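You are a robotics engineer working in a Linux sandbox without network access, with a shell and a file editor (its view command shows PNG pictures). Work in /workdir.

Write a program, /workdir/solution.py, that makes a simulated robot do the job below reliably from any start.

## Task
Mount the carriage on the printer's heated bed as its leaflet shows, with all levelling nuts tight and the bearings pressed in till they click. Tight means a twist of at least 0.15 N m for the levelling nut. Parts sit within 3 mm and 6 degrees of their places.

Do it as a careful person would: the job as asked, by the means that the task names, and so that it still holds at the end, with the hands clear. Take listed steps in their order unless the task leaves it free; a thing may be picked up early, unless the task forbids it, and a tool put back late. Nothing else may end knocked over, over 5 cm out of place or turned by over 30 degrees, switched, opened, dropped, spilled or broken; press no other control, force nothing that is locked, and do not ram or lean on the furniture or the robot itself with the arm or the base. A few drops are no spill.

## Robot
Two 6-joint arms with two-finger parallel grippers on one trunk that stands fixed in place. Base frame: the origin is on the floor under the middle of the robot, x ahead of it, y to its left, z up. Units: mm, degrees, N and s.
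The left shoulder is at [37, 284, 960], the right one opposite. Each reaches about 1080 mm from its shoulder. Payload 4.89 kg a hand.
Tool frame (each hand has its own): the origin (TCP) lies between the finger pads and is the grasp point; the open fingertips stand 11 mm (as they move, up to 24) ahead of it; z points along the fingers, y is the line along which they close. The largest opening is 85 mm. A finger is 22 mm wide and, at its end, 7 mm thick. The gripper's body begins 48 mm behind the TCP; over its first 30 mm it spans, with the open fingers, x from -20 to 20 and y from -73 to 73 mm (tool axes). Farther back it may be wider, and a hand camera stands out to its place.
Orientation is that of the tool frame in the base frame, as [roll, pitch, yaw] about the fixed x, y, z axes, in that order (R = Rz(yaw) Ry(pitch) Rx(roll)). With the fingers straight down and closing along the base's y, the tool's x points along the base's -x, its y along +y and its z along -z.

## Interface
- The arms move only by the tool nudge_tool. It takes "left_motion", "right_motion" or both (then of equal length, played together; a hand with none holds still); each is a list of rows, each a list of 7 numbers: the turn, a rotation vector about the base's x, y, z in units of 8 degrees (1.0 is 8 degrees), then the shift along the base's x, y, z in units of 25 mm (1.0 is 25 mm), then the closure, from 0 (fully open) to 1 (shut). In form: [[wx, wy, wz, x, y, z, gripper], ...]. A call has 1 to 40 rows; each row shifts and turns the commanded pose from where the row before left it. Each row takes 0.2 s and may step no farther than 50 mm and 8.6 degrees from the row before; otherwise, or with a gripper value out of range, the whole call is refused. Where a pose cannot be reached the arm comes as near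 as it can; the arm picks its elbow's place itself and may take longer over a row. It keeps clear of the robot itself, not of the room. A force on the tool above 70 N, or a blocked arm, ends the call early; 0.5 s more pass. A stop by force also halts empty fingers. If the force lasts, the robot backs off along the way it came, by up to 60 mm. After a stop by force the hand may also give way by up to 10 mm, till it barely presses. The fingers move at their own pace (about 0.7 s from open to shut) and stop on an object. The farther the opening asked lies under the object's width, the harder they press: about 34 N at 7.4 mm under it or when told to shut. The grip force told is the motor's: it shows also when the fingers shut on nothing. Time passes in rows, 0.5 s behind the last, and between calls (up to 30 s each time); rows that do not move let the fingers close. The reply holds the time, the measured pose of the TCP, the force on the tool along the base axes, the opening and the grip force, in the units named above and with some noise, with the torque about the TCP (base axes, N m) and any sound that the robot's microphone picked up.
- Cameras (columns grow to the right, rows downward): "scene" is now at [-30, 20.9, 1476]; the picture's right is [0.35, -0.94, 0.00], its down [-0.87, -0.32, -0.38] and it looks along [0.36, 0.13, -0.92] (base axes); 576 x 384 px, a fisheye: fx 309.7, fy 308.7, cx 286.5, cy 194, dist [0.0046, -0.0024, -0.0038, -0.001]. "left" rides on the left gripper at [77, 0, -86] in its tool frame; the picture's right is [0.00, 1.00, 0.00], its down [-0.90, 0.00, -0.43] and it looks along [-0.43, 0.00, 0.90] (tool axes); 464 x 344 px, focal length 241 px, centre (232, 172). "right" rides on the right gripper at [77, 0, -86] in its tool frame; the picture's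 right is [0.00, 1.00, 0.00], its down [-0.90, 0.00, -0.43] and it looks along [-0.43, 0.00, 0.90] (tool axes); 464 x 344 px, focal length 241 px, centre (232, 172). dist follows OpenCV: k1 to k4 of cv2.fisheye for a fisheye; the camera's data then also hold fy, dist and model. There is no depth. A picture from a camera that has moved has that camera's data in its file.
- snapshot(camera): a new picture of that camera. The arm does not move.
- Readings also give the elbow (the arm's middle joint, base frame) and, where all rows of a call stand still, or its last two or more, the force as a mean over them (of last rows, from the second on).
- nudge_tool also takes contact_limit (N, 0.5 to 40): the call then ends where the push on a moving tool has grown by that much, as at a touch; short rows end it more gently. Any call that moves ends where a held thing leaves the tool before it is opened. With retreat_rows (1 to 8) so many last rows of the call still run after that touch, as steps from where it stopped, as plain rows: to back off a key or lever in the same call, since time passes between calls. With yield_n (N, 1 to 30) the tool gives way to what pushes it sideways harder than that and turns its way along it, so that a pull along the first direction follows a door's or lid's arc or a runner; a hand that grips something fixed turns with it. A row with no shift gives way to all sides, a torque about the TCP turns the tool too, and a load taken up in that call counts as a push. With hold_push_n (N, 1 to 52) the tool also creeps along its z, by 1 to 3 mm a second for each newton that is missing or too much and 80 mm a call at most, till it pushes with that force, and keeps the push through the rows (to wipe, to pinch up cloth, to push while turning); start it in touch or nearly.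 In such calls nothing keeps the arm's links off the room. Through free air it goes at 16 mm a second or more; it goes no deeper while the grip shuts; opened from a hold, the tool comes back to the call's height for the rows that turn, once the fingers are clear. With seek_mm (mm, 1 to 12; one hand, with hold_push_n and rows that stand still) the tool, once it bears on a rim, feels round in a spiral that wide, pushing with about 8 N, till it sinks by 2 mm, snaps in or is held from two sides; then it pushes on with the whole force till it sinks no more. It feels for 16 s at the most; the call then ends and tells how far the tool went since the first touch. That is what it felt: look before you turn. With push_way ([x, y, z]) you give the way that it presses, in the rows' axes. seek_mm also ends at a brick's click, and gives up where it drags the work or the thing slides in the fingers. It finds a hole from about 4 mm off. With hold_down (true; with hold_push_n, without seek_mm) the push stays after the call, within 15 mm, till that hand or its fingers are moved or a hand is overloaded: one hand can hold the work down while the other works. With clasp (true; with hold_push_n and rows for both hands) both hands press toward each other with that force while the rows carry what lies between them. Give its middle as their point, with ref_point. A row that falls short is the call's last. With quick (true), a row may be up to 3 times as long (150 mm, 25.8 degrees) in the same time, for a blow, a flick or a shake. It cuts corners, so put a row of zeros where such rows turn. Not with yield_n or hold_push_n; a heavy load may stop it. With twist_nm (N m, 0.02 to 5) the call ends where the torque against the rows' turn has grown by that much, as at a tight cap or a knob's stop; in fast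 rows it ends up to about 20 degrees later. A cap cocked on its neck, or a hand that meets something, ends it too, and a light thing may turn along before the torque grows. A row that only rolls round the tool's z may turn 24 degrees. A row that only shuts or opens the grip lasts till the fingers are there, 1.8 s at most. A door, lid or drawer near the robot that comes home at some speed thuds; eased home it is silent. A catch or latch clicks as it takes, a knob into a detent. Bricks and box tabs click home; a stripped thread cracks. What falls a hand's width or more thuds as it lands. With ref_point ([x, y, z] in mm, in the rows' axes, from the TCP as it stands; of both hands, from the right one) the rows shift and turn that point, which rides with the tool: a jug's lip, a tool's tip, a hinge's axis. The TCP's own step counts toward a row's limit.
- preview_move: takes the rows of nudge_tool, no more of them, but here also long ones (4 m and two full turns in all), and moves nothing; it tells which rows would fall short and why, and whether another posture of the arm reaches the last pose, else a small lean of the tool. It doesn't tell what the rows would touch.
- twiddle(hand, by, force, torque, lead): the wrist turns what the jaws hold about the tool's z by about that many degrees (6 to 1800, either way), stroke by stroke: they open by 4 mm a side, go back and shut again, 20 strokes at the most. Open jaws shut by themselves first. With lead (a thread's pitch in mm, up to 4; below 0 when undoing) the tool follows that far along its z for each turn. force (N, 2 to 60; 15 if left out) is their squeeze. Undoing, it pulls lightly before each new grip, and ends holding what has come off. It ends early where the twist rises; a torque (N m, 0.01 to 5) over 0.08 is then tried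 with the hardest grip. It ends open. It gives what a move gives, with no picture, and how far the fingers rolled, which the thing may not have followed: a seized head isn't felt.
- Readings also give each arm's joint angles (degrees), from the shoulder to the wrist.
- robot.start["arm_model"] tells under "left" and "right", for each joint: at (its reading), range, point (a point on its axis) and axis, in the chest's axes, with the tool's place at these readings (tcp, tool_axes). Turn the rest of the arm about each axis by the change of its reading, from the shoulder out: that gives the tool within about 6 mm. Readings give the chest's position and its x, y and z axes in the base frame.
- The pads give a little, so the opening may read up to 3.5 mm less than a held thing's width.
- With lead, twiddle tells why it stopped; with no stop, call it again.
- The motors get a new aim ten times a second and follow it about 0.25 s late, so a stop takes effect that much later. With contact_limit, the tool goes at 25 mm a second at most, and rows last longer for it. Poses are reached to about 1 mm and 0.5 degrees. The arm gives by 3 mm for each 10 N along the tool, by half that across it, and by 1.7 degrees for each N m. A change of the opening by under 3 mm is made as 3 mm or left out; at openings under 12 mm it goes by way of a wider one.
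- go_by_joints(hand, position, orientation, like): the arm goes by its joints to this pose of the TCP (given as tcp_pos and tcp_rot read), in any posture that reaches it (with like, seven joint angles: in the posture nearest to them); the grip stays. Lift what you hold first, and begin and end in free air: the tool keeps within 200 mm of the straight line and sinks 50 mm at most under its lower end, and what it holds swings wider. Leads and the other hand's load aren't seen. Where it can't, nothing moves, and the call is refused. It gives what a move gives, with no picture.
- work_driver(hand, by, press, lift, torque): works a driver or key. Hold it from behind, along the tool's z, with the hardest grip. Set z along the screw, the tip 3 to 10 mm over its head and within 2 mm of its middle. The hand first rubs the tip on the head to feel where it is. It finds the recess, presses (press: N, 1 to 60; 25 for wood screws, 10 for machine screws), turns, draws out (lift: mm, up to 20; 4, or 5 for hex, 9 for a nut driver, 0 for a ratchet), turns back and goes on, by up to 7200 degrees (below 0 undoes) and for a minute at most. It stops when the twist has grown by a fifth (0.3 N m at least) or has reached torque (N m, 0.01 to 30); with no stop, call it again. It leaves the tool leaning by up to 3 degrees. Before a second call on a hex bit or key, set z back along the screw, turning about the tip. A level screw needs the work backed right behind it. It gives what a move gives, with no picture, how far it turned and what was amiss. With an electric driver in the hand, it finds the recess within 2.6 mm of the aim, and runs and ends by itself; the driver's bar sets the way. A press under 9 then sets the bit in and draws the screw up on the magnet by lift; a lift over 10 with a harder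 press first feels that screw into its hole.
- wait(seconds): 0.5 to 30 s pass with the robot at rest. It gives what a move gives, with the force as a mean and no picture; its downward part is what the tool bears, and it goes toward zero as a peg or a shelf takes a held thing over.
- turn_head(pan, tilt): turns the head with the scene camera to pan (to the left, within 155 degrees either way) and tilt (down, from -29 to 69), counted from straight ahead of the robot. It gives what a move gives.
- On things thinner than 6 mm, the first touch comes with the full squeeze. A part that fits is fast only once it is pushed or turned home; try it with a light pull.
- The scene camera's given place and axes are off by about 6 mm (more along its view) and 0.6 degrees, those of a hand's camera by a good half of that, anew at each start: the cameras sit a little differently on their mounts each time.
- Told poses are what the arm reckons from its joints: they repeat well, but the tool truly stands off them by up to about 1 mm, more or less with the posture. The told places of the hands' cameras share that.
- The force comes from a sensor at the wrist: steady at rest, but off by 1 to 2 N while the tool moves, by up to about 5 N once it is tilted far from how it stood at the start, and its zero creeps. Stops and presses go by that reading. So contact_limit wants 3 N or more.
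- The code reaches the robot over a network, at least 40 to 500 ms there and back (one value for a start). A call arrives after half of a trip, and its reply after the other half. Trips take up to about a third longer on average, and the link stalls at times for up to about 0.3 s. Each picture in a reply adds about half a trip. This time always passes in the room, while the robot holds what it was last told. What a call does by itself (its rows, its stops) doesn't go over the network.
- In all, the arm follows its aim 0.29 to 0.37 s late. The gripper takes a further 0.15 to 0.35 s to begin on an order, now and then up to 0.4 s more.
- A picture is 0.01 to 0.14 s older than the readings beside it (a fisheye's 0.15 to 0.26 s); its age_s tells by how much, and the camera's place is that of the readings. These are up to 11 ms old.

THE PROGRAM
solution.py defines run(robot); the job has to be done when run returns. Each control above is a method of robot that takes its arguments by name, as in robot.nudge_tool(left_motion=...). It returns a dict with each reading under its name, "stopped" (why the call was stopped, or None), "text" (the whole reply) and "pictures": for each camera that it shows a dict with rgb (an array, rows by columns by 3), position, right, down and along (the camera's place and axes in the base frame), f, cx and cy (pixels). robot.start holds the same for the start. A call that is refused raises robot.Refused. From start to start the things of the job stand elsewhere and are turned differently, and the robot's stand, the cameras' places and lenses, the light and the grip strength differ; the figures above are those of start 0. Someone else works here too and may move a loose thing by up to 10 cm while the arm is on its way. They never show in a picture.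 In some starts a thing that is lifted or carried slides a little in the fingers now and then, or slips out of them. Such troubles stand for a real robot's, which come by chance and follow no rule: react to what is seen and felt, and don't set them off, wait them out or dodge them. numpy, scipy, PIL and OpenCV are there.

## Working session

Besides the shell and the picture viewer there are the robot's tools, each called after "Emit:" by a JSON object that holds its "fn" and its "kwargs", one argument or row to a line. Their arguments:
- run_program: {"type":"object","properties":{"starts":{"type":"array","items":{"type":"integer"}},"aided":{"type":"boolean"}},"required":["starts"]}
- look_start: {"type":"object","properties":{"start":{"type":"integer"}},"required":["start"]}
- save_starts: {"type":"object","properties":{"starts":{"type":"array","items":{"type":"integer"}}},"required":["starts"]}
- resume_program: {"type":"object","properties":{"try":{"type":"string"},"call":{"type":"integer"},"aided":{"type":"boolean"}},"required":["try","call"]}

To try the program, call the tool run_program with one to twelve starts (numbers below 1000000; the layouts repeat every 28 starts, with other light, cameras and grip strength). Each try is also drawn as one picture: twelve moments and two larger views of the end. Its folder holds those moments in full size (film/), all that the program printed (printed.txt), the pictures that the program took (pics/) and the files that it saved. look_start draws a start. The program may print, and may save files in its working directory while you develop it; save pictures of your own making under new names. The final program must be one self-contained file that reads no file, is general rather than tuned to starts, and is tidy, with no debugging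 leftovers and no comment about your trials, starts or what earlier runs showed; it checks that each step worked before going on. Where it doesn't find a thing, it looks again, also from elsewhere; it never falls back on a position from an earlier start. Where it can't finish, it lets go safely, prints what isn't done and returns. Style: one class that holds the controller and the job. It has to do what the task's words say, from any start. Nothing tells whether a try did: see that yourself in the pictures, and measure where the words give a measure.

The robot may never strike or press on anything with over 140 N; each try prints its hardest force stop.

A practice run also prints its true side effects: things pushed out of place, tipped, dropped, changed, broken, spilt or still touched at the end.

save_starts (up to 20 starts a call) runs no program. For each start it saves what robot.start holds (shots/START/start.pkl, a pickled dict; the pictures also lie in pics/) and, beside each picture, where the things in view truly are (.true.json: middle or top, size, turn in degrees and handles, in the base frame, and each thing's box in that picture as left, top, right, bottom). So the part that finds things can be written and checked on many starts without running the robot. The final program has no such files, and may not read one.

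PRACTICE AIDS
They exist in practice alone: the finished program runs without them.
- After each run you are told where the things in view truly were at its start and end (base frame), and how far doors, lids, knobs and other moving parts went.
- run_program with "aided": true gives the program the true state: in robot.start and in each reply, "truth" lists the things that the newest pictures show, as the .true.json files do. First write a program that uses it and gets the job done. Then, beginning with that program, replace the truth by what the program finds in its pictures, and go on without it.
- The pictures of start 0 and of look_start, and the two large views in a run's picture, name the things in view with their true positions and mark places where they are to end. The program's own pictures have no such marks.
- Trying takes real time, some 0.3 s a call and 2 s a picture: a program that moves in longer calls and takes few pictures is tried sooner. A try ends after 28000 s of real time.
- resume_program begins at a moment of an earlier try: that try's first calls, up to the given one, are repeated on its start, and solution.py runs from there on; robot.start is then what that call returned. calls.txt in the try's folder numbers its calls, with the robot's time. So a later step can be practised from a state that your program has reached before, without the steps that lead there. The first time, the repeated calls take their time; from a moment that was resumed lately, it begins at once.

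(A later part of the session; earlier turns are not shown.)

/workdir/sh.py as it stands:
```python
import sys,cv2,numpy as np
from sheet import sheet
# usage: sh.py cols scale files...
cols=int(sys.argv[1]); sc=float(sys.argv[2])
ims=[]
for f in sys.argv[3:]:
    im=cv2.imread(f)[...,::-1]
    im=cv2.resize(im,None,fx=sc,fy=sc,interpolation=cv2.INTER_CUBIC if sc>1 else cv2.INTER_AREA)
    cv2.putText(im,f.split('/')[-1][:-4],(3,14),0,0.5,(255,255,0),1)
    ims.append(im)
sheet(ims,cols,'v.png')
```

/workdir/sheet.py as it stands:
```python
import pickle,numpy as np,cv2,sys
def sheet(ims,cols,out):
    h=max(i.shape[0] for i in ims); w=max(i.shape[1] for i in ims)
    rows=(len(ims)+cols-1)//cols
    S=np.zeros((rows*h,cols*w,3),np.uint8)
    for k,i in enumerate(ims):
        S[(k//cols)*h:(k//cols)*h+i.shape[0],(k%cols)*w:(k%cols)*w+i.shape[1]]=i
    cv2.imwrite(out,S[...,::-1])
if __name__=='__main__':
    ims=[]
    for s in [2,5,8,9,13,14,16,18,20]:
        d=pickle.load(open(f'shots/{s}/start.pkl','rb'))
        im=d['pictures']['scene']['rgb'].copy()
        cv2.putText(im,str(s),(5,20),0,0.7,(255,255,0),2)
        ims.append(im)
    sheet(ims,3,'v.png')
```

```bash
cd /workdir; cat $(ls -d runs/* | tail -1)/printed.txt | cut -c1-600
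```

```text
a 2.1 [430.5, 160.4, 900.2] [180.0, 0.2, 180.0] F [0.2, 0.4, 0.1] T [-0.05, 0.0, -0.01] w 85.1 0.0 None
wait 3.2 [430.5, 160.3, 900.1] [180.0, 0.1, 180.0] F [-0.1, 0.3, 0.3] T [-0.04, -0.04, 0.0] w 85.1 0.0 None
wait 4.3 [430.5, 160.3, 900.1] [180.0, 0.1, 180.0] F [0.1, 0.3, 0.0] T [-0.04, 0.0, 0.0] w 85.1 0.0 None
again 5.3 [429.4, 159.9, 900.3] [180.0, 0.1, 180.0] F [-0.2, 0.2, 0.0] T [-0.05, -0.04, 0.0] w 85.1 0.0 None
again 6.3 [430.3, 159.2, 899.5] [180.0, 0.1, 180.0] F [-0.6, 0.1, 0.0] T [-0.04, -0.08, 0.0] w 85.1 0.0 None
again 7.2 [430.1, 160.3, 899.6] [-179.9, -0.4, 180.0] F [-0.6, -0.6, -0.1] T [0.08, -0.08, -0.02] w 85.1 0.2 None
+.3 8.2 [430.1, 160.3, 899.5] [-179.9, -0.4, 180.0] F [-0.5, -0.5, 0.1] T [0.06, -0.06, -0.01] w 85.1 0.0 None
+.3 9.2 [430.1, 160.3, 899.6] [-179.9, -0.4, 180.0] F [-0.8, -0.7, 0.1] T [0.09, -0.1, -0.01] w 85.1 0.1 None
+.3 10.2 [431.3, 160.7, 899.4] [-179.9, -0.4, 180.0] F [-0.7, 0.1, -0.5] T [-0.05, -0.1, 0.0] w 85.1 0.1 None
+.3 11.2 [431.3, 160.7, 899.5] [-179.9, -0.4, 180.0] F [-0.5, 0.2, -0.3] T [-0.04, -0.07, -0.01] w 85.1 0.1 None
-.3 12.1 [431.3, 160.7, 899.5] [-179.9, -0.4, 180.0] F [-0.7, -0.1, -0.7] T [0.01, -0.09, -0.01] w 85.1 0.1 None
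-.3 13.1 [431.3, 160.7, 899.5] [-179.9, -0.4, 180.0] F [-0.8, 0.1, -0.4] T [-0.03, -0.11, -0.01] w 85.1 0.0 None
-.3 14.1 [430.0, 160.5, 899.7] [-179.9, -0.4, 180.0] F [0.2, -0.5, -0.1] T [0.05, 0.03, 0.0] w 85.1 0.1 None
-.3 15.1 [430.0, 160.5, 899.7] [-179.9, -0.4, 180.0] F [0.1, -0.5, -0.4] T [0.06, 0.01, 0.0] w 85.1 0.1 None
0 16.0 [430.0, 160.5, 899.7] [-179.9, -0.4, 180.0] F [0.0, -0.4, -0.1] T [0.04, 0.02, -0.01] w 85.1 0.0 None
0 17.0 [430.0, 160.5, 899.7] [-179.9, -0.4, 180.0] F [0.1, -0.5, -0.2] T [0.05, 0.02, 0.0] w 85.1 0.1 None
0 18.0 [430.0, 160.5, 899.7] [-179.9, -0.4, 180.0] F [-0.2, -0.6, -0.3] T [0.08, -0.03, 0.0] w 85.1 0.1 None
g0.00 21.5 [360.2, 159.6, 789.2] [180.0, 0.1, 180.0] F [-0.9, 0.1, -0.5] T [-0.02, -0.1, 0.01] w 85.1 0.0 None
STOP stopped in row 10 (left hand): the force on the tool changed by as much as was asked; the commanded pose now lies on the row's line, as far along as the tool got
touch 24.2 [360.6, 159.6, 768.6] [-179.9, 0.0, 180.0] F [-0.9, 1.6, 0.2] T [-0.22, -0.1, -0.01] w 85.1 0.1 stopped in row 10 (left hand): the force on the tool changed by as much as was asked; the commanded pose now lies on the row's line, as far along as the tool got
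time: 24.2
left_tcp_pos: [360.6, 159.6, 768.6]
left_tcp_rot: [-179.9, 0.0, 180.0]
left_force: [-0.9, 1.6, 0.2]
left_wrist_torque: [-0.22, -0.1, -0.01]
left_grip_width: 85.1
left_finger_force: 0.1
left_joint angles: [21.1, 15.8, 0.0, 140.4, 156.2, 89.9, 21.1]
left_elbow: [165.0, 371.9, 1369.0]
right_tcp_pos: [497.2, -380.8, 985.9]
right_tcp_rot: [180.0, 0.0, -179.9]
right_force: [0.2, 0.0, -0.1]
right_wrist_torque: [0.0, 0.03, 0.01]
right_grip_width: 85.1
right_finger_force: 0.1
right_joint angles: [-12.7, -5.7, 0.0, 118.9, 113.3, 90.0, -12.7]
right_elbow: [20.8, -404.0, 1383.1]
left joints allow a turn about the tool's z of: [190.0, -150.0]
chest position: [0.1, 0.0, 959.9]
chest axes: [[1.0, 0.0, 0.0], [0.0, 1.0, 0.0], [0.0, 0.0, 1.0]]
head pan, tilt: [13.0, 34.9]
stopped in row 10 (left hand): the force on the tool changed by as much as was asked; the commanded pose now lies on the row's line, as far along as the tool got
g0.25 26.8 [360.1, 160.9, 790.0] [-179.9, 0.0, 179.9] F [-0.3, 0.0, -0.8] T [-0.01, -0.05, -0.02] w 64.3 0.0 None
STOP stopped in row 14 (left hand): the force on the tool changed by as much as was asked; the commanded pose now lies on the row's line, as far along as the tool got
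touch 30.4 [360.4, 159.5, 757.8] [-179.9, 0.0, 179.9] F [-1.3, 0.3, 0.4] T [-0.05, -0.19, 0.01] w 64.3 0.2 stopped in row 14 (left hand): the force on the tool changed by as much as was asked; the commanded pose now lies on the row's line, as far along as the tool got
g0.50 33.0 [359.9, 159.5, 789.3] [-179.9, 0.0, 179.9] F [0.3, 1.3, -0.5] T [-0.2, 0.04, -0.01] w 42.4 0.1 None
STOP stopped in row 11 (left hand): the force on the tool changed by as much as was asked; the commanded pose now lies on the row's line, as far along as the tool got
touch 36.1 [360.1, 159.2, 762.4] [179.7, -0.1, 179.9] F [-0.8, -0.4, 0.3] T [0.04, -0.14, 0.01] w 42.4 0.0 stopped in row 11 (left hand): the force on the tool changed by as much as was asked; the commanded pose now lies on the row's line, as far along as the tool got
g0.60 38.7 [360.1, 160.5, 790.7] [-179.9, 0.0, -180.0] F [-0.8, -0.2, -0.4] T [-0.01, -0.11, -0.02] w 34.4 0.2 None
STOP stopped in row 12 (left hand): the force on the tool changed by as much as was asked; the commanded pose now lies on the row's line, as far along as the tool got
touch 41.8 [360.7, 159.7, 763.2] [-179.8, 0.0, -180.0] F [-0.2, 0.5, 0.3] T [-0.1, -0.06, 0.01] w 34.4 0.1 stopped in row 12 (left hand): the force on the tool changed by as much as was asked; the commanded pose now lies on the row's line, as far along as the tool got
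g0.70 44.4 [360.3, 159.6, 789.8] [-179.9, 0.0, 180.0] F [-0.5, 1.3, -0.1] T [-0.19, -0.07, 0.01] w 25.3 0.1 None
STOP stopped in row 11 (left hand): the force on the tool changed by as much as was asked; the commanded pose now lies on the row's line, as far along as the tool got
touch 47.4 [360.8, 159.4, 763.7] [-179.8, 0.0, 180.0] F [-0.8, 0.8, 0.9] T [-0.12, -0.18, 0.03] w 25.3 0.2 stopped in row 11 (left hand): the force on the tool changed by as much as was asked; the commanded pose now lies on the row's line, as far along as the tool got
g0.80 50.0 [360.6, 160.3, 789.8] [-179.9, 0.0, -180.0] F [-1.3, 0.3, -0.6] T [-0.06, -0.18, -0.01] w 17.3 0.1 None
STOP stopped in row 11 (left hand): the force on the tool changed by as much as was asked; the commanded pose now lies on the row's line, as far along as the tool got
touch 53.0 [360.3, 160.7, 764.1] [-179.8, 0.0, -180.0] F [0.0, -0.2, 0.2] T [0.02, -0.03, 0.01] w 17.3 0.1 stopped in row 11 (left hand): the force on the tool changed by as much as was asked; the commanded pose now lies on the row's line, as far along as the tool got
g1.00 55.6 [360.1, 159.8, 789.4] [-180.0, 0.4, 180.0] F [-0.9, 0.5, -1.0] T [-0.1, -0.14, -0.01] w 0.0 25.8 None
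touch 59.5 [359.8, 160.0, 744.6] [180.0, -0.2, 180.0] F [-1.2, 0.5, 0.2] T [-0.01, -0.14, 0.0] w 0.0 26.6 None
left hand would fall short: row 16, 17 (row 16: joint 3 at its end (1 is at the shoulder); short by 35.0 mm and 0.0 degrees; no clear posture reaches the last pose from here)
{'stopped': None, 'text': 'left hand would fall short: row 1 (row 1: joint 3 at its end (1 is at the shoulder); short by 71.0 mm and 0.0 degrees; no clear posture reaches the last pose from here)', 'left hand would fall short': 'row 1 (row 1: joint 3 at its end (1 is at the shoulder); short by 71.0 mm and 0.0 degrees; no clear posture reaches the last pose from here)', 'truth': [{'name': 'heated bed', 'centre': [640.0, -67.0, 759.0], 'size': [200.0, 180.0, 39.0], 'yaw': -45.0, 'tilt': 0, 'foot_top_z': [740.0, 779.0]}, {'name': 'bed carriage', 'centre': [493.0, 83.0, 763.0], 'size': [182.0, 152
{'stopped': None, 'text': 'every row is in reach', 'every row is in reach': '', 'truth': [{'name': 'heated bed', 'centre': [640.0, -67.0, 759.0], 'size': [200.0, 180.0, 39.0], 'yaw': -45.0, 'tilt': 0, 'foot_top_z': [740.0, 779.0]}, {'name': 'bed carriage', 'centre': [493.0, 83.0, 763.0], 'size': [182.0, 152.0, 22.0], 'yaw': 40.0, 'tilt': 0, 'foot_top_z': [752.0, 774.0]}, {'name': 'silicone spacer', 'centre': [348.0, 9.0, 749.0], 'size': [16.0, 16.0, 18.0], 'yaw': -5.0, 'tilt': 0, 'foot_top_z': [740.0, 758.0]}, {'name': 'silicone spacer', 'centre': [333.0, 51.0, 749.0], 'size': [16.0, 16.0, 18.
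```

```bash
cd /workdir; cat > lib.py <<'E'
import numpy as np, json
from scipy.spatial.transform import Rotation as Rot
DOWN=np.diag([-1.,1.,-1.])
def Rz(a): return Rot.from_euler('z',a,degrees=True).as_matrix()
def Ry(a): return Rot.from_euler('y',a,degrees=True).as_matrix()
def Rx(a): return Rot.from_euler('x',a,degrees=True).as_matrix()
class C:
    def __init__(s,robot):
        s.r=robot; s.last=robot.start; s.grip={h:1-s.last[h+'_grip_width']/85 for h in('left','right')}
        s.grip={h:float(np.clip(g,0,1)) for h,g in s.grip.items()}
        s.cmd={h:s.pose(h) for h in s.grip}; s.T=s.last.get('truth',[])
    def pose(s,h):
        return np.array(s.last[h+'_tcp_pos'],float),Rot.from_euler('xyz',s.last[h+'_tcp_rot'],degrees=True).as_matrix()
    def pr(s,tag,h):
        l=s.last; t=l['text'].split('head pan')[-1].split('\n',1)
        print(tag,l['time'],l[h+'_tcp_pos'],l[h+'_tcp_rot'],'F',l[h+'_force'],'T',l[h+'_wrist_torque'],'w',l[h+'_grip_width'],l[h+'_finger_force'],'|',t[1][:330] if len(t)>1 else '', [x for x in l['text'].split('\n') if 'sound' in x or 'heard' in x])
    def move(s,h,p=None,R=None,step=40,w=None,turn=8,**k):
        p0,R0=s.cmd[h]
        p=p0 if p is None else np.array(p,float); R=R0 if R is None else R
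        v=Rot.from_matrix(R@R0.T).as_rotvec(degrees=True); d=p-p0
        n=max(1,int(np.ceil(max(np.linalg.norm(d)/step,np.linalg.norm(v)/turn))))
        if w is not None: s.grip[h]=1-w/85
        rows=[list(v/n/8)+list(d/n/25)+[s.grip[h]] for _ in range(n)]
        s.cmd[h]=(p,R)
        for i in range(0,len(rows),40):
            s.last=s.r.nudge_tool(**{h+'_motion':rows[i:i+40]},**k)
            if s.last['stopped']:
                q=s.pose(h)[0]; t=(q-p0)@d/max(d@d,1e-9)
                s.cmd[h]=(p0+t*d,R); break
        return s.last
    def z(s,h,z,**k):
        p=s.cmd[h][0].copy(); p[2]=z; return s.move(h,p,**k)
    def snap(s,h):
        r=s.r.snapshot(camera=h); s.T=r.get('truth',s.T); return r['pictures'][h]
    def get(s,name): return [x for x in s.T if x['name']==name]
    def show(s,name): print(name,[(x['centre'],x['yaw'],x['tilt']) for x in s.get(name)])
E
cat > prog.py <<'E'
def run(robot):
    c=C(robot)
    bed=c.get('heated bed')[0]; car=c.get('bed carriage')[0]
    B=np.array(bed['centre']); Rb=Rz(bed['yaw'])
    screws=[B+Rb@[i*80,j*65,0] for i in(1,-1) for j in(1,-1)]
    h='left'
    c.move('right',[450,-500,1000])
    for k,(sp,sc) in enumerate(zip(c.get('silicone spacer'),screws)):
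        p=sp['centre']
        c.move(h,[p[0],p[1],860],DOWN,w=30)
        c.z(h,790); c.z(h,768,step=10); c.pr('at',h); c.snap(h)
        c.move(h,w=8); c.pr('grip',h); c.snap(h)
        c.z(h,850); c.move(h,[sc[0],sc[1]+k*0.7,850]); c.z(h,812); c.pr('above',h); c.snap(h)
        c.z(h,771,step=3,contact_limit=6); c.pr('down',h); c.snap(h)
        if c.pose(h)[0][2]>790:
            c.last=robot.nudge_tool(left_motion=[[0,0,0,0,0,0,c.grip[h]]]*5,hold_push_n=10,seek_mm=4); c.pr('seek',h); c.cmd[h]=c.pose(h)
        c.move(h,w=30); c.z(h,850); c.snap(h); c.show('silicone spacer'); c.show('heated bed')
E
cat lib.py prog.py > solution.py
```

```text
(no output)
```

Emit:
{"fn": "run_program", "kwargs": {
  "starts": [8],
  "aided": true
}}

```text
start 8: the program ran to its end; ended at 111 s after 64 calls; force stops 0; side effects: none; picture: runs/007_start8/film.png
truly, at the start (base frame, mm): heated bed middle [640.0, -67.0, 759.0], turned -45.0 degrees; bed carriage middle [493.0, 83.0, 763.0], turned 40.0 degrees; silicone spacer middle [348.0, 9.0, 749.0], turned -5.0 degrees; silicone spacer middle [333.0, 51.0, 749.0], turned -41.0 degrees; silicone spacer middle [382.0, -13.0, 749.0], turned -145.0 degrees; silicone spacer middle [351.0, 104.0, 749.0], turned 90.0 degrees; levelling nut middle [550.0, -194.0, 747.0], turned 61.0 degrees; linear bearing middle [767.0, -1.0, 747.0], turned -85.0 degrees; levelling nut middle [712.0, -271.0, 747.0], turned 164.0 degrees; linear bearing middle [623.0, -235.0, 747.0], turned -125.0 degrees; levelling nut middle [727.0, -352.0, 747.0], turned 73.0 degrees; linear bearing middle [649.0, -290.0, 747.0], turned -72.0 degrees; levelling nut middle [940.0, -129.0, 747.0], turned 116.0 degrees; linear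 bearing middle [494.0, -116.0, 747.0], turned -27.0 degrees; printer bed leaflet middle [793.0, 183.0, 873.0], turned -52.0 degrees; red lead middle [846.0, -450.0, 742.0]
truly, at the end (base frame, mm): heated bed middle [644.0, -68.0, 759.0], turned -44.0 degrees; bed carriage middle [493.0, 83.0, 763.0], turned 40.0 degrees; silicone spacer middle [748.0, -75.0, 754.0], turned -4.0 degrees; silicone spacer middle [657.0, -171.0, 754.0], turned -29.0 degrees; silicone spacer middle [633.0, 36.0, 754.0], turned -157.0 degrees; silicone spacer middle [532.0, -56.0, 754.0], turned 89.0 degrees; levelling nut middle [550.0, -194.0, 747.0], turned 61.0 degrees; linear bearing middle [767.0, -1.0, 747.0], turned -85.0 degrees; levelling nut middle [712.0, -271.0, 747.0], turned 164.0 degrees; linear bearing middle [623.0, -235.0, 747.0], turned -125.0 degrees; levelling nut middle [727.0, -352.0, 747.0], turned 73.0 degrees; linear bearing middle [649.0, -290.0, 747.0], turned -72.0 degrees; linear bearing middle [494.0, -116.0, 747.0], turned -27.0 degrees; bearing rack middle [824.0, -173.0, 743.0], turned -45.0 degrees; printer bed leaflet middle [793.0, 183.0, 873.0], turned -52.0 degrees
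anded pose now lies on the row's line, as far along as the tool got []
seek 55.9 [652.4, -168.8, 772.5] [179.8, 0.1, -179.9] F [-0.7, 4.6, 7.0] T [-0.04, -0.03, -0.04] w 15.7 32.5 |  []
silicone spacer [([745.0, -75.0, 754.0], -5.0, 0), ([652.0, -169.0, 754.0], -30.0, 0), ([382.0, -13.0, 749.0], -145.0, 0), ([351.0, 104.0, 749.0], 90.0, 0)]
heated bed [([641.0, -66.0, 759.0], -45.0, 0)]
at 64.6 [381.4, -13.7, 764.3] [-179.7, -0.2, -179.9] F [-0.4, -0.1, -0.8] T [-0.03, -0.05, 0.01] w 30.4 0.2 |  []
grip 66.7 [381.4, -13.7, 764.4] [-179.7, -0.1, -179.9] F [0.0, 0.2, -0.7] T [-0.06, 0.0, 0.02] w 13.1 22.4 |  []
above 71.6 [628.5, 36.0, 808.1] [-179.7, -0.1, -179.9] F [-0.8, 0.6, -0.9] T [-0.1, -0.12, 0.0] w 13.1 22.8 |  []
down 73.3 [629.2, 36.6, 801.2] [-179.7, -0.1, -179.9] F [-0.6, 0.6, 0.7] T [-0.03, -0.25, 0.0] w 14.4 26.2 | stopped in row 5 (left hand): the force on the tool changed by as much as was asked; the commanded pose now lies on the row's line, as far along as the tool got []
seek 78.2 [627.8, 36.5, 769.2] [-180.0, -0.3, -179.9] F [-0.1, 0.5, 0.8] T [-0.07, -0.09, 0.0] w 14.7 27.6 | stopped in row 5 (left hand): it sank and bears again, or is held from two sides; the commanded pose is now the measured one []
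silicone spacer [([744.0, -75.0, 754.0], -4.0, 0), ([651.0, -169.0, 754.0], -30.0, 0), ([629.0, 37.0, 754.0], -157.0, 0), ([351.0, 104.0, 749.0], 90.0, 0)]
heated bed [([640.0, -66.0, 759.0], -44.0, 0)]
at 86.0 [351.5, 103.7, 767.6] [-179.8, 0.0, -179.9] F [-0.5, 0.2, -1.0] T [-0.07, -0.06, 0.01] w 30.1 0.0 |  []
grip 88.2 [351.4, 103.7, 767.6] [-179.8, 0.0, -179.9] F [-0.6, 0.7, -1.2] T [-0.14, -0.1, 0.0] w 14.1 27.6 |  []
above 92.9 [537.6, -54.6, 812.1] [-179.8, 0.0, -179.9] F [-1.2, 1.0, -0.8] T [-0.16, -0.17, 0.0] w 14.1 27.3 |  []
down 94.5 [537.2, -54.7, 805.6] [-179.8, 0.0, -179.9] F [-0.7, 0.8, 1.2] T [-0.16, -0.13, 0.01] w 14.1 27.4 | stopped in row 4 (left hand): the force on the tool changed by as much as was asked; the commanded pose now lies on the row's line, as far along as the tool got []
seek 108.6 [532.6, -56.1, 771.0] [-179.6, -0.1, 179.8] F [-1.1, 0.5, 1.8] T [-0.07, -0.15, 0.01] w 14.1 27.9 | stopped in row 5 (left hand): it sank and bears again, or is held from two sides; the commanded pose is now the measured one []
silicone spacer [([748.0, -75.0, 754.0], -4.0, 0), ([657.0, -171.0, 754.0], -29.0, 0), ([633.0, 36.0, 754.0], -157.0, 0), ([532.0, -56.0, 754.0], 89.0, 0)]
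heated bed [([644.0, -68.0, 759.0], -44.0, 0)]
```

```bash
cd /workdir; cat $(ls -d runs/* | tail -1)/printed.txt | cut -c1-500
```

```text
at 6.9 [348.1, 9.0, 767.6] [180.0, 0.0, 180.0] F [-0.8, 0.1, -0.5] T [-0.03, -0.12, -0.01] w 29.6 0.0 |  []
grip 9.3 [348.1, 9.0, 767.5] [180.0, 0.0, 180.0] F [-1.0, 0.1, -0.1] T [-0.03, -0.15, 0.0] w 14.4 23.6 |  []
above 14.8 [742.9, -77.8, 812.0] [180.0, 0.0, 180.0] F [0.2, 0.4, 0.4] T [-0.09, 0.03, 0.0] w 14.4 23.4 |  []
down 18.5 [742.9, -77.6, 772.2] [180.0, 0.0, 180.0] F [-0.3, 1.1, 1.8] T [-0.12, 0.01, 0.01] w 16.0 35.7 |  []
silicone spacer [([743.0, -78.0, 754.0], -6.0, 0), ([333.0, 51.0, 749.0], -41.0, 0), ([382.0, -13.0, 749.0], -145.0, 0), ([351.0, 104.0, 749.0], 90.0, 0)]
heated bed [([640.0, -67.0, 759.0], -45.0, 0)]
at 26.9 [333.8, 50.8, 768.1] [-180.0, 0.0, 180.0] F [-0.5, -0.1, 0.0] T [0.03, -0.08, -0.02] w 29.6 0.1 |  []
grip 29.1 [333.9, 50.8, 768.0] [-180.0, 0.0, 180.0] F [-0.6, 0.1, 0.1] T [-0.02, -0.09, -0.01] w 14.1 28.1 |  []
above 34.4 [651.8, -169.1, 812.1] [-180.0, 0.0, 180.0] F [-1.0, 1.1, -0.2] T [-0.17, -0.13, 0.0] w 14.1 28.4 |  []
down 36.2 [651.6, -169.5, 805.4] [-180.0, 0.0, 180.0] F [-0.6, 0.2, -0.9] T [-0.04, -0.08, 0.0] w 15.7 34.0 | stopped in row 5 (left hand): the force on the tool changed by as much as was asked; the commanded pose now lies on the row's line, as far along as the tool got []
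seek 55.9 [652.4, -168.8, 772.5] [179.8, 0.1, -179.9] F [-0.7, 4.6, 7.0] T [-0.04, -0.03, -0.04] w 15.7 32.5 |  []
silicone spacer [([745.0, -75.0, 754.0], -5.0, 0), ([652.0, -169.0, 754.0], -30.0, 0), ([382.0, -13.0, 749.0], -145.0, 0), ([351.0, 104.0, 749.0], 90.0, 0)]
heated bed [([641.0, -66.0, 759.0], -45.0, 0)]
at 64.6 [381.4, -13.7, 764.3] [-179.7, -0.2, -179.9] F [-0.4, -0.1, -0.8] T [-0.03, -0.05, 0.01] w 30.4 0.2 |  []
grip 66.7 [381.4, -13.7, 764.4] [-179.7, -0.1, -179.9] F [0.0, 0.2, -0.7] T [-0.06, 0.0, 0.02] w 13.1 22.4 |  []
above 71.6 [628.5, 36.0, 808.1] [-179.7, -0.1, -179.9] F [-0.8, 0.6, -0.9] T [-0.1, -0.12, 0.0] w 13.1 22.8 |  []
down 73.3 [629.2, 36.6, 801.2] [-179.7, -0.1, -179.9] F [-0.6, 0.6, 0.7] T [-0.03, -0.25, 0.0] w 14.4 26.2 | stopped in row 5 (left hand): the force on the tool changed by as much as was asked; the commanded pose now lies on the row's line, as far along as the tool got []
seek 78.2 [627.8, 36.5, 769.2] [-180.0, -0.3, -179.9] F [-0.1, 0.5, 0.8] T [-0.07, -0.09, 0.0] w 14.7 27.6 | stopped in row 5 (left hand): it sank and bears again, or is held from two sides; the commanded pose is now the measured one []
silicone spacer [([744.0, -75.0, 754.0], -4.0, 0), ([651.0, -169.0, 754.0], -30.0, 0), ([629.0, 37.0, 754.0], -157.0, 0), ([351.0, 104.0, 749.0], 90.0, 0)]
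heated bed [([640.0, -66.0, 759.0], -44.0, 0)]
at 86.0 [351.5, 103.7, 767.6] [-179.8, 0.0, -179.9] F [-0.5, 0.2, -1.0] T [-0.07, -0.06, 0.01] w 30.1 0.0 |  []
grip 88.2 [351.4, 103.7, 767.6] [-179.8, 0.0, -179.9] F [-0.6, 0.7, -1.2] T [-0.14, -0.1, 0.0] w 14.1 27.6 |  []
above 92.9 [537.6, -54.6, 812.1] [-179.8, 0.0, -179.9] F [-1.2, 1.0, -0.8] T [-0.16, -0.17, 0.0] w 14.1 27.3 |  []
down 94.5 [537.2, -54.7, 805.6] [-179.8, 0.0, -179.9] F [-0.7, 0.8, 1.2] T [-0.16, -0.13, 0.01] w 14.1 27.4 | stopped in row 4 (left hand): the force on the tool changed by as much as was asked; the commanded pose now lies on the row's line, as far along as the tool got []
seek 108.6 [532.6, -56.1, 771.0] [-179.6, -0.1, 179.8] F [-1.1, 0.5, 1.8] T [-0.07, -0.15, 0.01] w 14.1 27.9 | stopped in row 5 (left hand): it sank and bears again, or is held from two sides; the commanded pose is now the measured one []
silicone spacer [([748.0, -75.0, 754.0], -4.0, 0), ([657.0, -171.0, 754.0], -29.0, 0), ([633.0, 36.0, 754.0], -157.0, 0), ([532.0, -56.0, 754.0], 89.0, 0)]
heated bed [([644.0, -68.0, 759.0], -44.0, 0)]
```

```bash
cd /workdir; F=($(ls runs/007_start8/pics/*.png | grep -v /000_)); python3 sh.py 3 1.4 ${F[@]:0:5} ${F[@]:7:1}
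```

```text
(no output)
```

View /workdir/v.png

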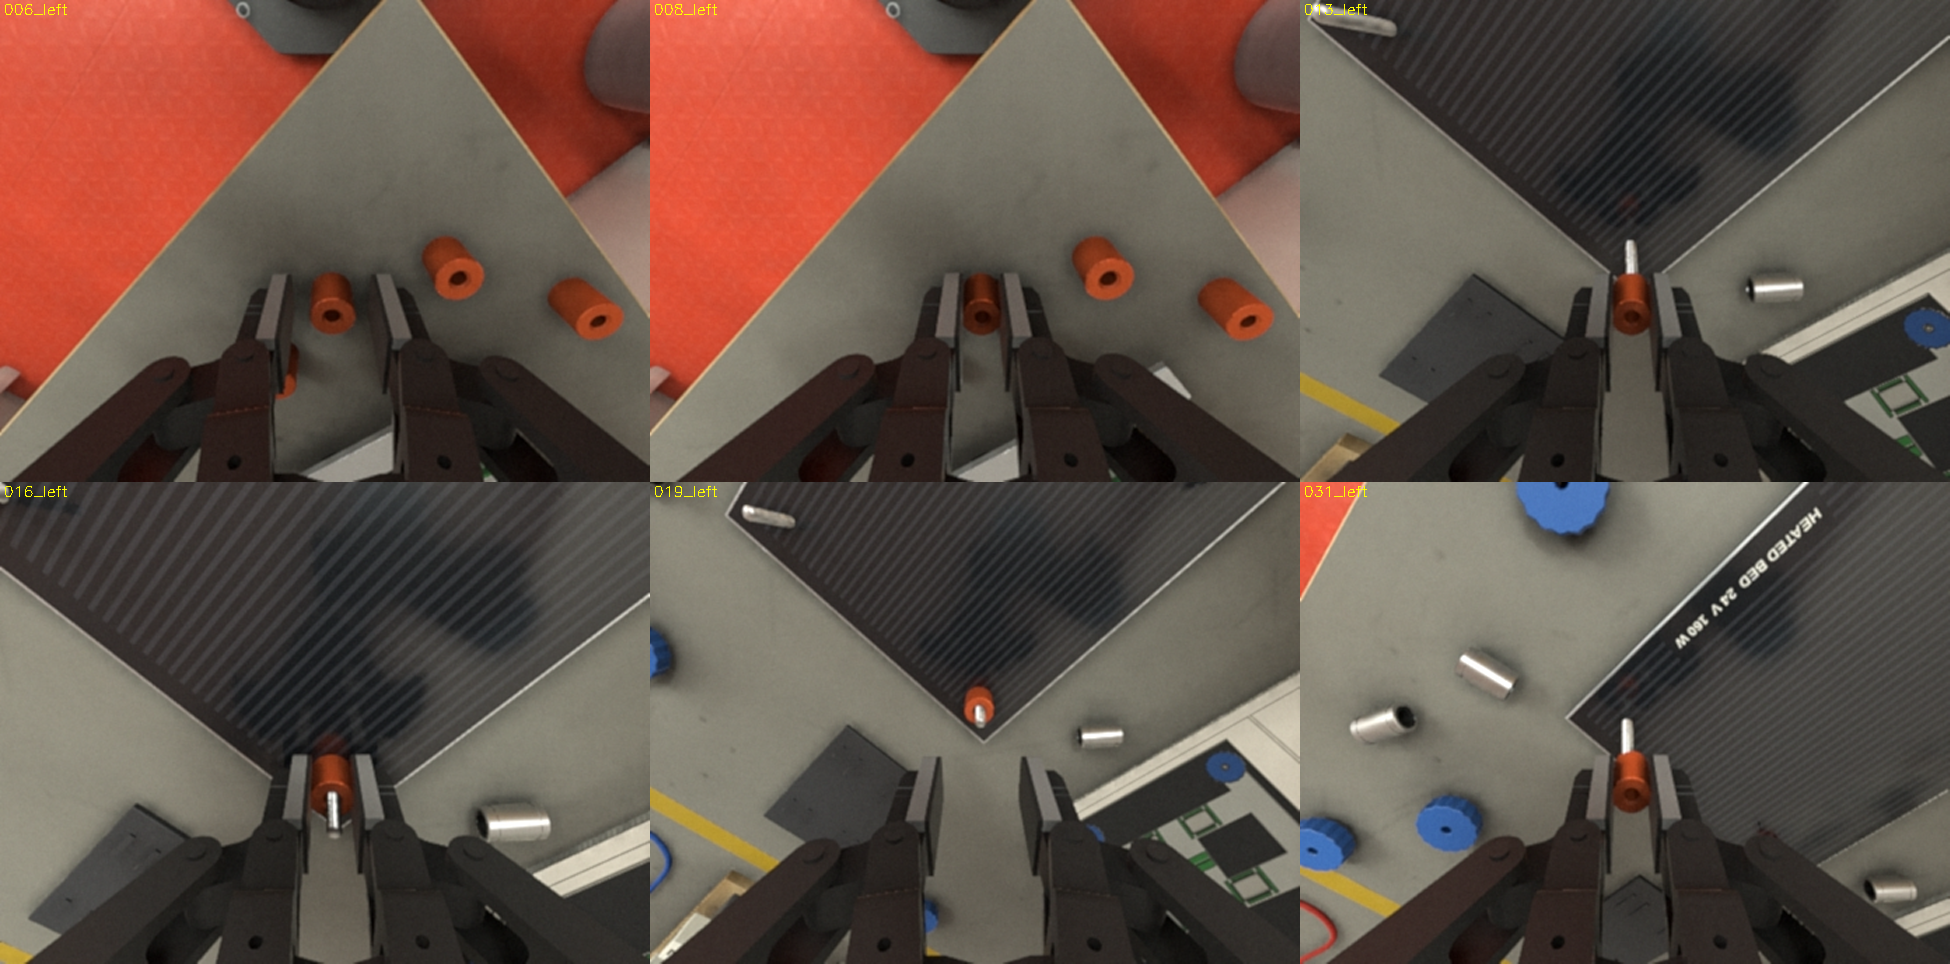

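```bash
cd /workdir; python3 - <<'E'
s=open('lib.py').read()
s=s.replace("""                s.cmd[h]=(p0+t*d,R); break
""","""                s.cmd[h]=s.pose(h); return s.last
        q,Q=s.pose(h)
        if not k and np.linalg.norm(q-p)>1.5 and fix:
            s.cmd[h]=(q,R); return s.move(h,p,R,fix=False)
""").replace("turn=8,**k):","turn=8,fix=True,**k):")
open('lib.py','w').write(s)
E
cat > prog.py <<'E'
def run(robot):
    c=C(robot); h='left'
    c.move(h,[560,50,950]); c.snap(h)
    bed=c.get('heated bed')[0]; car=c.get('bed carriage')[0]
    sp=np.array([x['centre'] for x in c.get('silicone spacer')]); print(sp)
    B=sp.mean(0); 
    R=Rz(car['yaw'])@DOWN; p=car['centre']
    c.move(h,[p[0],p[1],860],R,w=30); c.z(h,783,step=10); c.pr('at',h); c.snap(h)
    c.move(h,w=0); c.pr('grip',h); c.snap(h)
    c.z(h,850,step=10); c.pr('lift',h); c.snap(h)
    c.move(h,[B[0],B[1],850],Rz(-44.3)@DOWN); c.z(h,816,step=10); c.pr('above',h); c.snap(h); c.show('bed carriage')
    c.z(h,792,step=2,contact_limit=6); c.pr('down',h); c.snap(h); c.show('bed carriage')
    if c.pose(h)[0][2]>800:
        c.last=robot.nudge_tool(left_motion=[[0,0,0,0,0,0,c.grip[h]]]*5,hold_push_n=10,seek_mm=3); c.pr('seek',h); c.cmd[h]=c.pose(h)
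    c.snap(h);c.move(h,w=30); c.z(h,880); c.snap(h); c.show('bed carriage'); c.show('heated bed'); c.show('silicone spacer')
    c.move(h,[500,300,950],DOWN)
E
cat lib.py prog.py > solution.py
```

```text
(no output)
```

Emit:
{"fn": "resume_program", "kwargs": {
  "try": "runs/007_start8",
  "call": 64,
  "aided": true
}}

```text
start 8: the program ran to its end; ended at 138 s after 21 calls; force stops 0; side effects: none; picture: runs/008_start8/film.png
truly, at the start (base frame, mm): heated bed middle [640.0, -67.0, 759.0], turned -45.0 degrees; bed carriage middle [493.0, 83.0, 763.0], turned 40.0 degrees; silicone spacer middle [348.0, 9.0, 749.0], turned -5.0 degrees; silicone spacer middle [333.0, 51.0, 749.0], turned -41.0 degrees; silicone spacer middle [382.0, -13.0, 749.0], turned -145.0 degrees; silicone spacer middle [351.0, 104.0, 749.0], turned 90.0 degrees; levelling nut middle [550.0, -194.0, 747.0], turned 61.0 degrees; linear bearing middle [767.0, -1.0, 747.0], turned -85.0 degrees; levelling nut middle [712.0, -271.0, 747.0], turned 164.0 degrees; linear bearing middle [623.0, -235.0, 747.0], turned -125.0 degrees; levelling nut middle [727.0, -352.0, 747.0], turned 73.0 degrees; linear bearing middle [649.0, -290.0, 747.0], turned -72.0 degrees; levelling nut middle [940.0, -129.0, 747.0], turned 116.0 degrees; linear bearing middle [494.0, -116.0, 747.0], turned -27.0 degrees; printer bed leaflet middle [793.0, 183.0, 873.0], turned -52.0 degrees; red lead middle [846.0, -450.0, 742.0]
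truly, at the end (base frame, mm): heated bed middle [643.0, -67.0, 759.0], turned -44.0 degrees; bed carriage middle [642.0, -66.0, 774.0], turned -44.0 degrees; silicone spacer middle [747.0, -75.0, 754.0], turned -4.0 degrees; silicone spacer middle [655.0, -170.0, 754.0], turned -29.0 degrees; silicone spacer middle [531.0, -55.0, 754.0], turned 89.0 degrees; levelling nut middle [550.0, -194.0, 747.0], turned 61.0 degrees; linear bearing middle [767.0, -1.0, 747.0], turned -85.0 degrees; levelling nut middle [712.0, -271.0, 747.0], turned 164.0 degrees; linear bearing middle [623.0, -235.0, 747.0], turned -125.0 degrees; levelling nut middle [727.0, -352.0, 747.0], turned 73.0 degrees; linear bearing middle [649.0, -290.0, 747.0], turned -72.0 degrees; levelling nut middle [940.0, -129.0, 747.0], turned 116.0 degrees; linear bearing middle [494.0, -116.0, 747.0], turned -27.0 degrees; carriage rest middle [493.0, 83.0, 746.0], turned 40.0 degrees; printer bed leaflet middle [793.0, 183.0, 873.0], turned -52.0 degrees
[[ 748.  -75.  754.]
 [ 657. -171.  754.]
 [ 633.   36.  754.]
 [ 532.  -56.  754.]]
at 117.3 [493.3, 82.9, 783.3] [179.9, -0.1, -140.3] F [0.0, 0.8, -0.4] T [-0.14, 0.01, 0.03] w 30.1 0.1 |  []
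grip 118.9 [493.3, 82.9, 783.3] [179.9, -0.1, -140.2] F [0.1, 1.0, -0.1] T [-0.15, 0.01, 0.04] w 14.1 35.7 |  []
lift 121.2 [493.0, 82.8, 850.2] [179.9, -0.1, -140.3] F [-0.8, 0.2, -2.5] T [-0.07, -0.09, -0.04] w 14.1 36.4 |  []
above 125.8 [642.5, -66.5, 816.3] [-180.0, 0.0, 135.8] F [-0.9, 0.9, -1.2] T [-0.16, -0.14, 0.02] w 14.1 36.3 |  []
bed carriage [([642.0, -66.0, 796.0], -44.0, 0)]
down 129.2 [643.2, -66.9, 794.3] [179.9, 0.0, 135.8] F [-3.0, 2.8, 3.4] T [-0.33, -0.33, 0.0] w 14.1 35.7 |  []
bed carriage [([643.0, -67.0, 774.0], -44.0, 0)]
bed carriage [([642.0, -66.0, 774.0], -44.0, 0)]
heated bed [([643.0, -67.0, 759.0], -44.0, 0)]
silicone spacer [([747.0, -75.0, 754.0], -4.0, 0), ([655.0, -170.0, 754.0], -29.0, 0), ([632.0, 36.0, 754.0], -157.0, 0), ([531.0, -55.0, 754.0], 89.0, 0)]
```

```bash
cd /workdir; cat > prog.py <<'E'
def run(robot):
    c=C(robot); h='right'
    c.move(h,[600,-150,950],DOWN); c.snap(h)
    sp=np.array([x['centre'] for x in c.get('silicone spacer')]); print(sp)
    n=c.get('levelling nut'); 
    for k,(sc,p) in enumerate(zip([(531.3,-55.2),(655.3,-170)],[n[0]['centre'],n[1]['centre']])):
        c.move(h,[p[0],p[1],860],DOWN,w=48); c.z(h,790); c.z(h,767,step=10); c.pr('at',h); c.snap(h)
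        c.move(h,w=26); c.pr('grip',h); c.snap(h)
        c.z(h,850); c.move(h,[sc[0],sc[1],850]); c.z(h,813); c.pr('above',h); c.snap(h)
        c.z(h,795,step=2,contact_limit=4); c.pr('down',h); c.snap(h); c.show('levelling nut')
        for i in range(3 if k else 5):
            c.last=robot.twiddle(hand=h,by=360 if k==0 else 1800,force=15,torque=0.2,lead=0.7); c.pr('tw',h); c.snap(h); c.show('levelling nut');c.show('heated bed')
        c.cmd[h]=c.pose(h); c.grip[h]=1-c.last[h+'_grip_width']/85
        c.z(h,860)
E
cat lib.py prog.py > solution.py
```

```text
(no output)
```

Emit:
{"fn": "resume_program", "kwargs": {
  "try": "runs/008_start8",
  "call": 85,
  "aided": true
}}

```text
start 8: the program ran to its end; ended at 319 s after 44 calls; force stops 0; side effects: none; picture: runs/009_start8/film.png
truly, at the start (base frame, mm): heated bed middle [640.0, -67.0, 759.0], turned -45.0 degrees; bed carriage middle [493.0, 83.0, 763.0], turned 40.0 degrees; silicone spacer middle [348.0, 9.0, 749.0], turned -5.0 degrees; silicone spacer middle [333.0, 51.0, 749.0], turned -41.0 degrees; silicone spacer middle [382.0, -13.0, 749.0], turned -145.0 degrees; silicone spacer middle [351.0, 104.0, 749.0], turned 90.0 degrees; levelling nut middle [550.0, -194.0, 747.0], turned 61.0 degrees; linear bearing middle [767.0, -1.0, 747.0], turned -85.0 degrees; levelling nut middle [712.0, -271.0, 747.0], turned 164.0 degrees; linear bearing middle [623.0, -235.0, 747.0], turned -125.0 degrees; levelling nut middle [727.0, -352.0, 747.0], turned 73.0 degrees; linear bearing middle [649.0, -290.0, 747.0], turned -72.0 degrees; levelling nut middle [940.0, -129.0, 747.0], turned 116.0 degrees; linear bearing middle [494.0, -116.0, 747.0], turned -27.0 degrees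; printer bed leaflet middle [793.0, 183.0, 873.0], turned -52.0 degrees; red lead middle [846.0, -450.0, 742.0]
truly, at the end (base frame, mm): heated bed middle [638.0, -57.0, 759.0], turned -46.0 degrees; bed carriage middle [637.0, -56.0, 774.0], turned -46.0 degrees; silicone spacer middle [741.0, -68.0, 754.0], turned -6.0 degrees; silicone spacer middle [629.0, 47.0, 754.0], turned -159.0 degrees; silicone spacer middle [525.0, -41.0, 754.0], turned 87.0 degrees; levelling nut middle [480.0, -28.0, 747.0], turned -171.0 degrees; linear bearing middle [767.0, -1.0, 747.0], turned -85.0 degrees; levelling nut middle [646.0, -160.0, 776.0], turned -168.0 degrees; linear bearing middle [623.0, -235.0, 747.0], turned -125.0 degrees; levelling nut middle [727.0, -352.0, 747.0], turned 73.0 degrees; linear bearing middle [649.0, -290.0, 747.0], turned -72.0 degrees; levelling nut middle [940.0, -129.0, 747.0], turned 116.0 degrees; linear bearing middle [494.0, -116.0, 747.0], turned -27.0 degrees; bearing rack middle [824.0, -173.0, 743.0], turned -45.0 degrees; carriage rest middle [493.0, 83.0, 746.0], turned 40.0 degrees; printer bed leaflet middle [793.0, 183.0, 873.0], turned -52.0 degrees
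43.0, -67.0, 759.0], -44.0, 0)]
tw 183.6 [531.4, -55.4, 802.7] [179.9, 0.0, -130.1] F [0.6, 0.1, -0.1] T [-0.02, 0.08, -0.01] w 0.0 25.6 | fingers rolled: 0.0
strokes: 0
stopped: the jaws are shut, and hold nothing []
levelling nut [([480.0, -28.0, 747.0], -171.0, 180), ([712.0, -271.0, 747.0], 164.0, 0), ([727.0, -352.0, 747.0], 73.0, 0)]
heated bed [([643.0, -67.0, 759.0], -44.0, 0)]
tw 186.0 [531.4, -55.4, 802.7] [179.9, 0.0, -130.1] F [0.7, 0.0, 0.0] T [-0.01, 0.1, 0.0] w 0.0 26.0 | fingers rolled: 0.0
strokes: 0
stopped: the jaws are shut, and hold nothing []
levelling nut [([480.0, -28.0, 747.0], -171.0, 180), ([712.0, -271.0, 747.0], 164.0, 0), ([727.0, -352.0, 747.0], 73.0, 0)]
heated bed [([643.0, -67.0, 759.0], -44.0, 0)]
at 192.2 [712.1, -271.7, 766.5] [-180.0, 0.0, 180.0] F [0.4, 0.1, -0.3] T [-0.02, 0.07, 0.01] w 47.7 0.0 |  []
grip 194.4 [712.0, -271.7, 766.5] [-180.0, 0.0, 180.0] F [0.3, 0.2, -0.2] T [-0.04, 0.05, 0.01] w 32.8 34.8 |  []
above 198.3 [655.3, -170.4, 812.7] [-180.0, 0.0, 180.0] F [0.1, 0.3, 0.0] T [-0.05, 0.01, 0.01] w 32.8 34.9 |  []
down 200.5 [655.4, -169.8, 803.9] [-180.0, 0.0, 180.0] F [-0.8, 0.9, 0.2] T [-0.02, 0.01, 0.01] w 32.8 35.8 | stopped in row 7 (right hand): the force on the tool changed by as much as was asked; the commanded pose now lies on the row's line, as far along as the tool got []
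levelling nut [([480.0, -28.0, 747.0], -171.0, 180), ([655.0, -170.0, 784.0], 164.0, 1), ([727.0, -352.0, 747.0], 73.0, 0)]
tw 270.2 [655.0, -169.7, 803.3] [-179.6, 0.2, 40.6] F [0.3, -0.2, 0.2] T [0.03, 0.05, 0.0] w 48.8 0.0 | fingers rolled: 1040.0
strokes: 7 []
levelling nut [([480.0, -28.0, 747.0], -171.0, 180), ([655.0, -170.0, 777.0], -155.0, 0), ([727.0, -352.0, 747.0], 73.0, 0)]
heated bed [([643.0, -67.0, 759.0], -44.0, 0)]
tw 315.1 [654.6, -170.4, 806.5] [178.7, -0.2, -139.4] F [0.3, -0.3, 0.1] T [0.06, 0.06, 0.01] w 0.0 28.5 | fingers rolled: 360.0
strokes: 3
stopped: the grip shut on nothing []
levelling nut [([480.0, -28.0, 747.0], -171.0, 180), ([646.0, -160.0, 776.0], -168.0, 0), ([727.0, -352.0, 747.0], 73.0, 0)]
heated bed [([638.0, -57.0, 759.0], -46.0, 0)]
tw 317.5 [654.6, -170.5, 806.5] [178.7, -0.2, -139.4] F [0.3, -0.5, 0.1] T [0.06, 0.02, 0.01] w 0.0 27.9 | fingers rolled: 0.0
strokes: 0
stopped: the jaws are shut, and hold nothing []
levelling nut [([480.0, -28.0, 747.0], -171.0, 180), ([646.0, -160.0, 776.0], -168.0, 0), ([727.0, -352.0, 747.0], 73.0, 0)]
heated bed [([638.0, -57.0, 759.0], -46.0, 0)]
```

```bash
cd /workdir; cat $(ls -d runs/* | tail -1)/printed.txt | cut -c1-600 | head -20
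```

```text
[[747. -75. 754.]
 [632.  36. 754.]
 [531. -55. 754.]]
at 144.9 [549.5, -194.6, 767.0] [-180.0, -0.1, -179.9] F [-0.2, 0.0, 0.3] T [0.01, -0.02, 0.01] w 48.0 0.0 |  []
grip 147.1 [549.5, -194.6, 767.1] [-180.0, 0.0, -179.9] F [0.0, 0.1, 0.3] T [-0.02, 0.0, 0.01] w 33.9 35.1 |  []
above 151.2 [531.4, -55.2, 813.2] [-180.0, -0.1, -179.9] F [-0.3, -0.1, -0.2] T [0.01, -0.04, 0.0] w 33.9 35.4 |  []
down 153.1 [531.2, -54.8, 805.4] [-180.0, -0.1, -179.9] F [-1.4, 0.1, 0.0] T [0.01, -0.04, 0.01] w 33.9 35.4 | stopped in row 6 (right hand): the force on the tool changed by as much as was asked; the commanded pose now lies on the row's line, as far along as the tool got []
levelling nut [([532.0, -55.0, 786.0], 61.0, 1), ([712.0, -271.0, 747.0], 164.0, 0), ([727.0, -352.0, 747.0], 73.0, 0)]
tw 176.4 [531.4, -55.4, 802.7] [179.9, 0.0, -130.1] F [0.7, 0.1, -0.2] T [-0.02, 0.09, -0.01] w 0.0 25.9 | fingers rolled: 130.0
strokes: 2
stopped: the grip shut on nothing []
levelling nut [([480.0, -28.0, 747.0], -171.0, 180), ([712.0, -271.0, 747.0], 164.0, 0), ([727.0, -352.0, 747.0], 73.0, 0)]
heated bed [([643.0, -67.0, 759.0], -44.0, 0)]
tw 178.8 [531.4, -55.3, 802.7] [179.9, 0.0, -130.1] F [0.6, 0.1, -0.2] T [-0.02, 0.08, 0.0] w 0.0 25.5 | fingers rolled: 0.0
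strokes: 0
stopped: the jaws are shut, and hold nothing []
levelling nut [([480.0, -28.0, 747.0], -171.0, 180), ([712.0, -271.0, 747.0], 164.0, 0), ([727.0, -352.0, 747.0], 73.0, 0)]
heated bed [([643.0, -67.0, 759.0], -44.0, 0)]
tw 181.2 [531.4, -55.3, 802.7] [179.9, 0.0, -130.1] F [0.7, 0.1, -0.3] T [-0.02, 0.1, -0.01] w 0.0 25.9 | fingers rolled: 0.0
strokes: 0
```

```bash
cd /workdir; F=($(ls runs/009_start8/pics/*.png | grep -v /000_)); echo ${#F[@]}; python3 sh.py 3 1.4 ${F[@]: -16:6} ${F[@]: -6:6}; python3 - <<'E'
import cv2
im=cv2.imread('/workdir/v.png'); cv2.imwrite('/workdir/v.png',cv2.resize(im,None,fx=.75,fy=.75,interpolation=cv2.INTER_AREA))
E
```

```text
17
```

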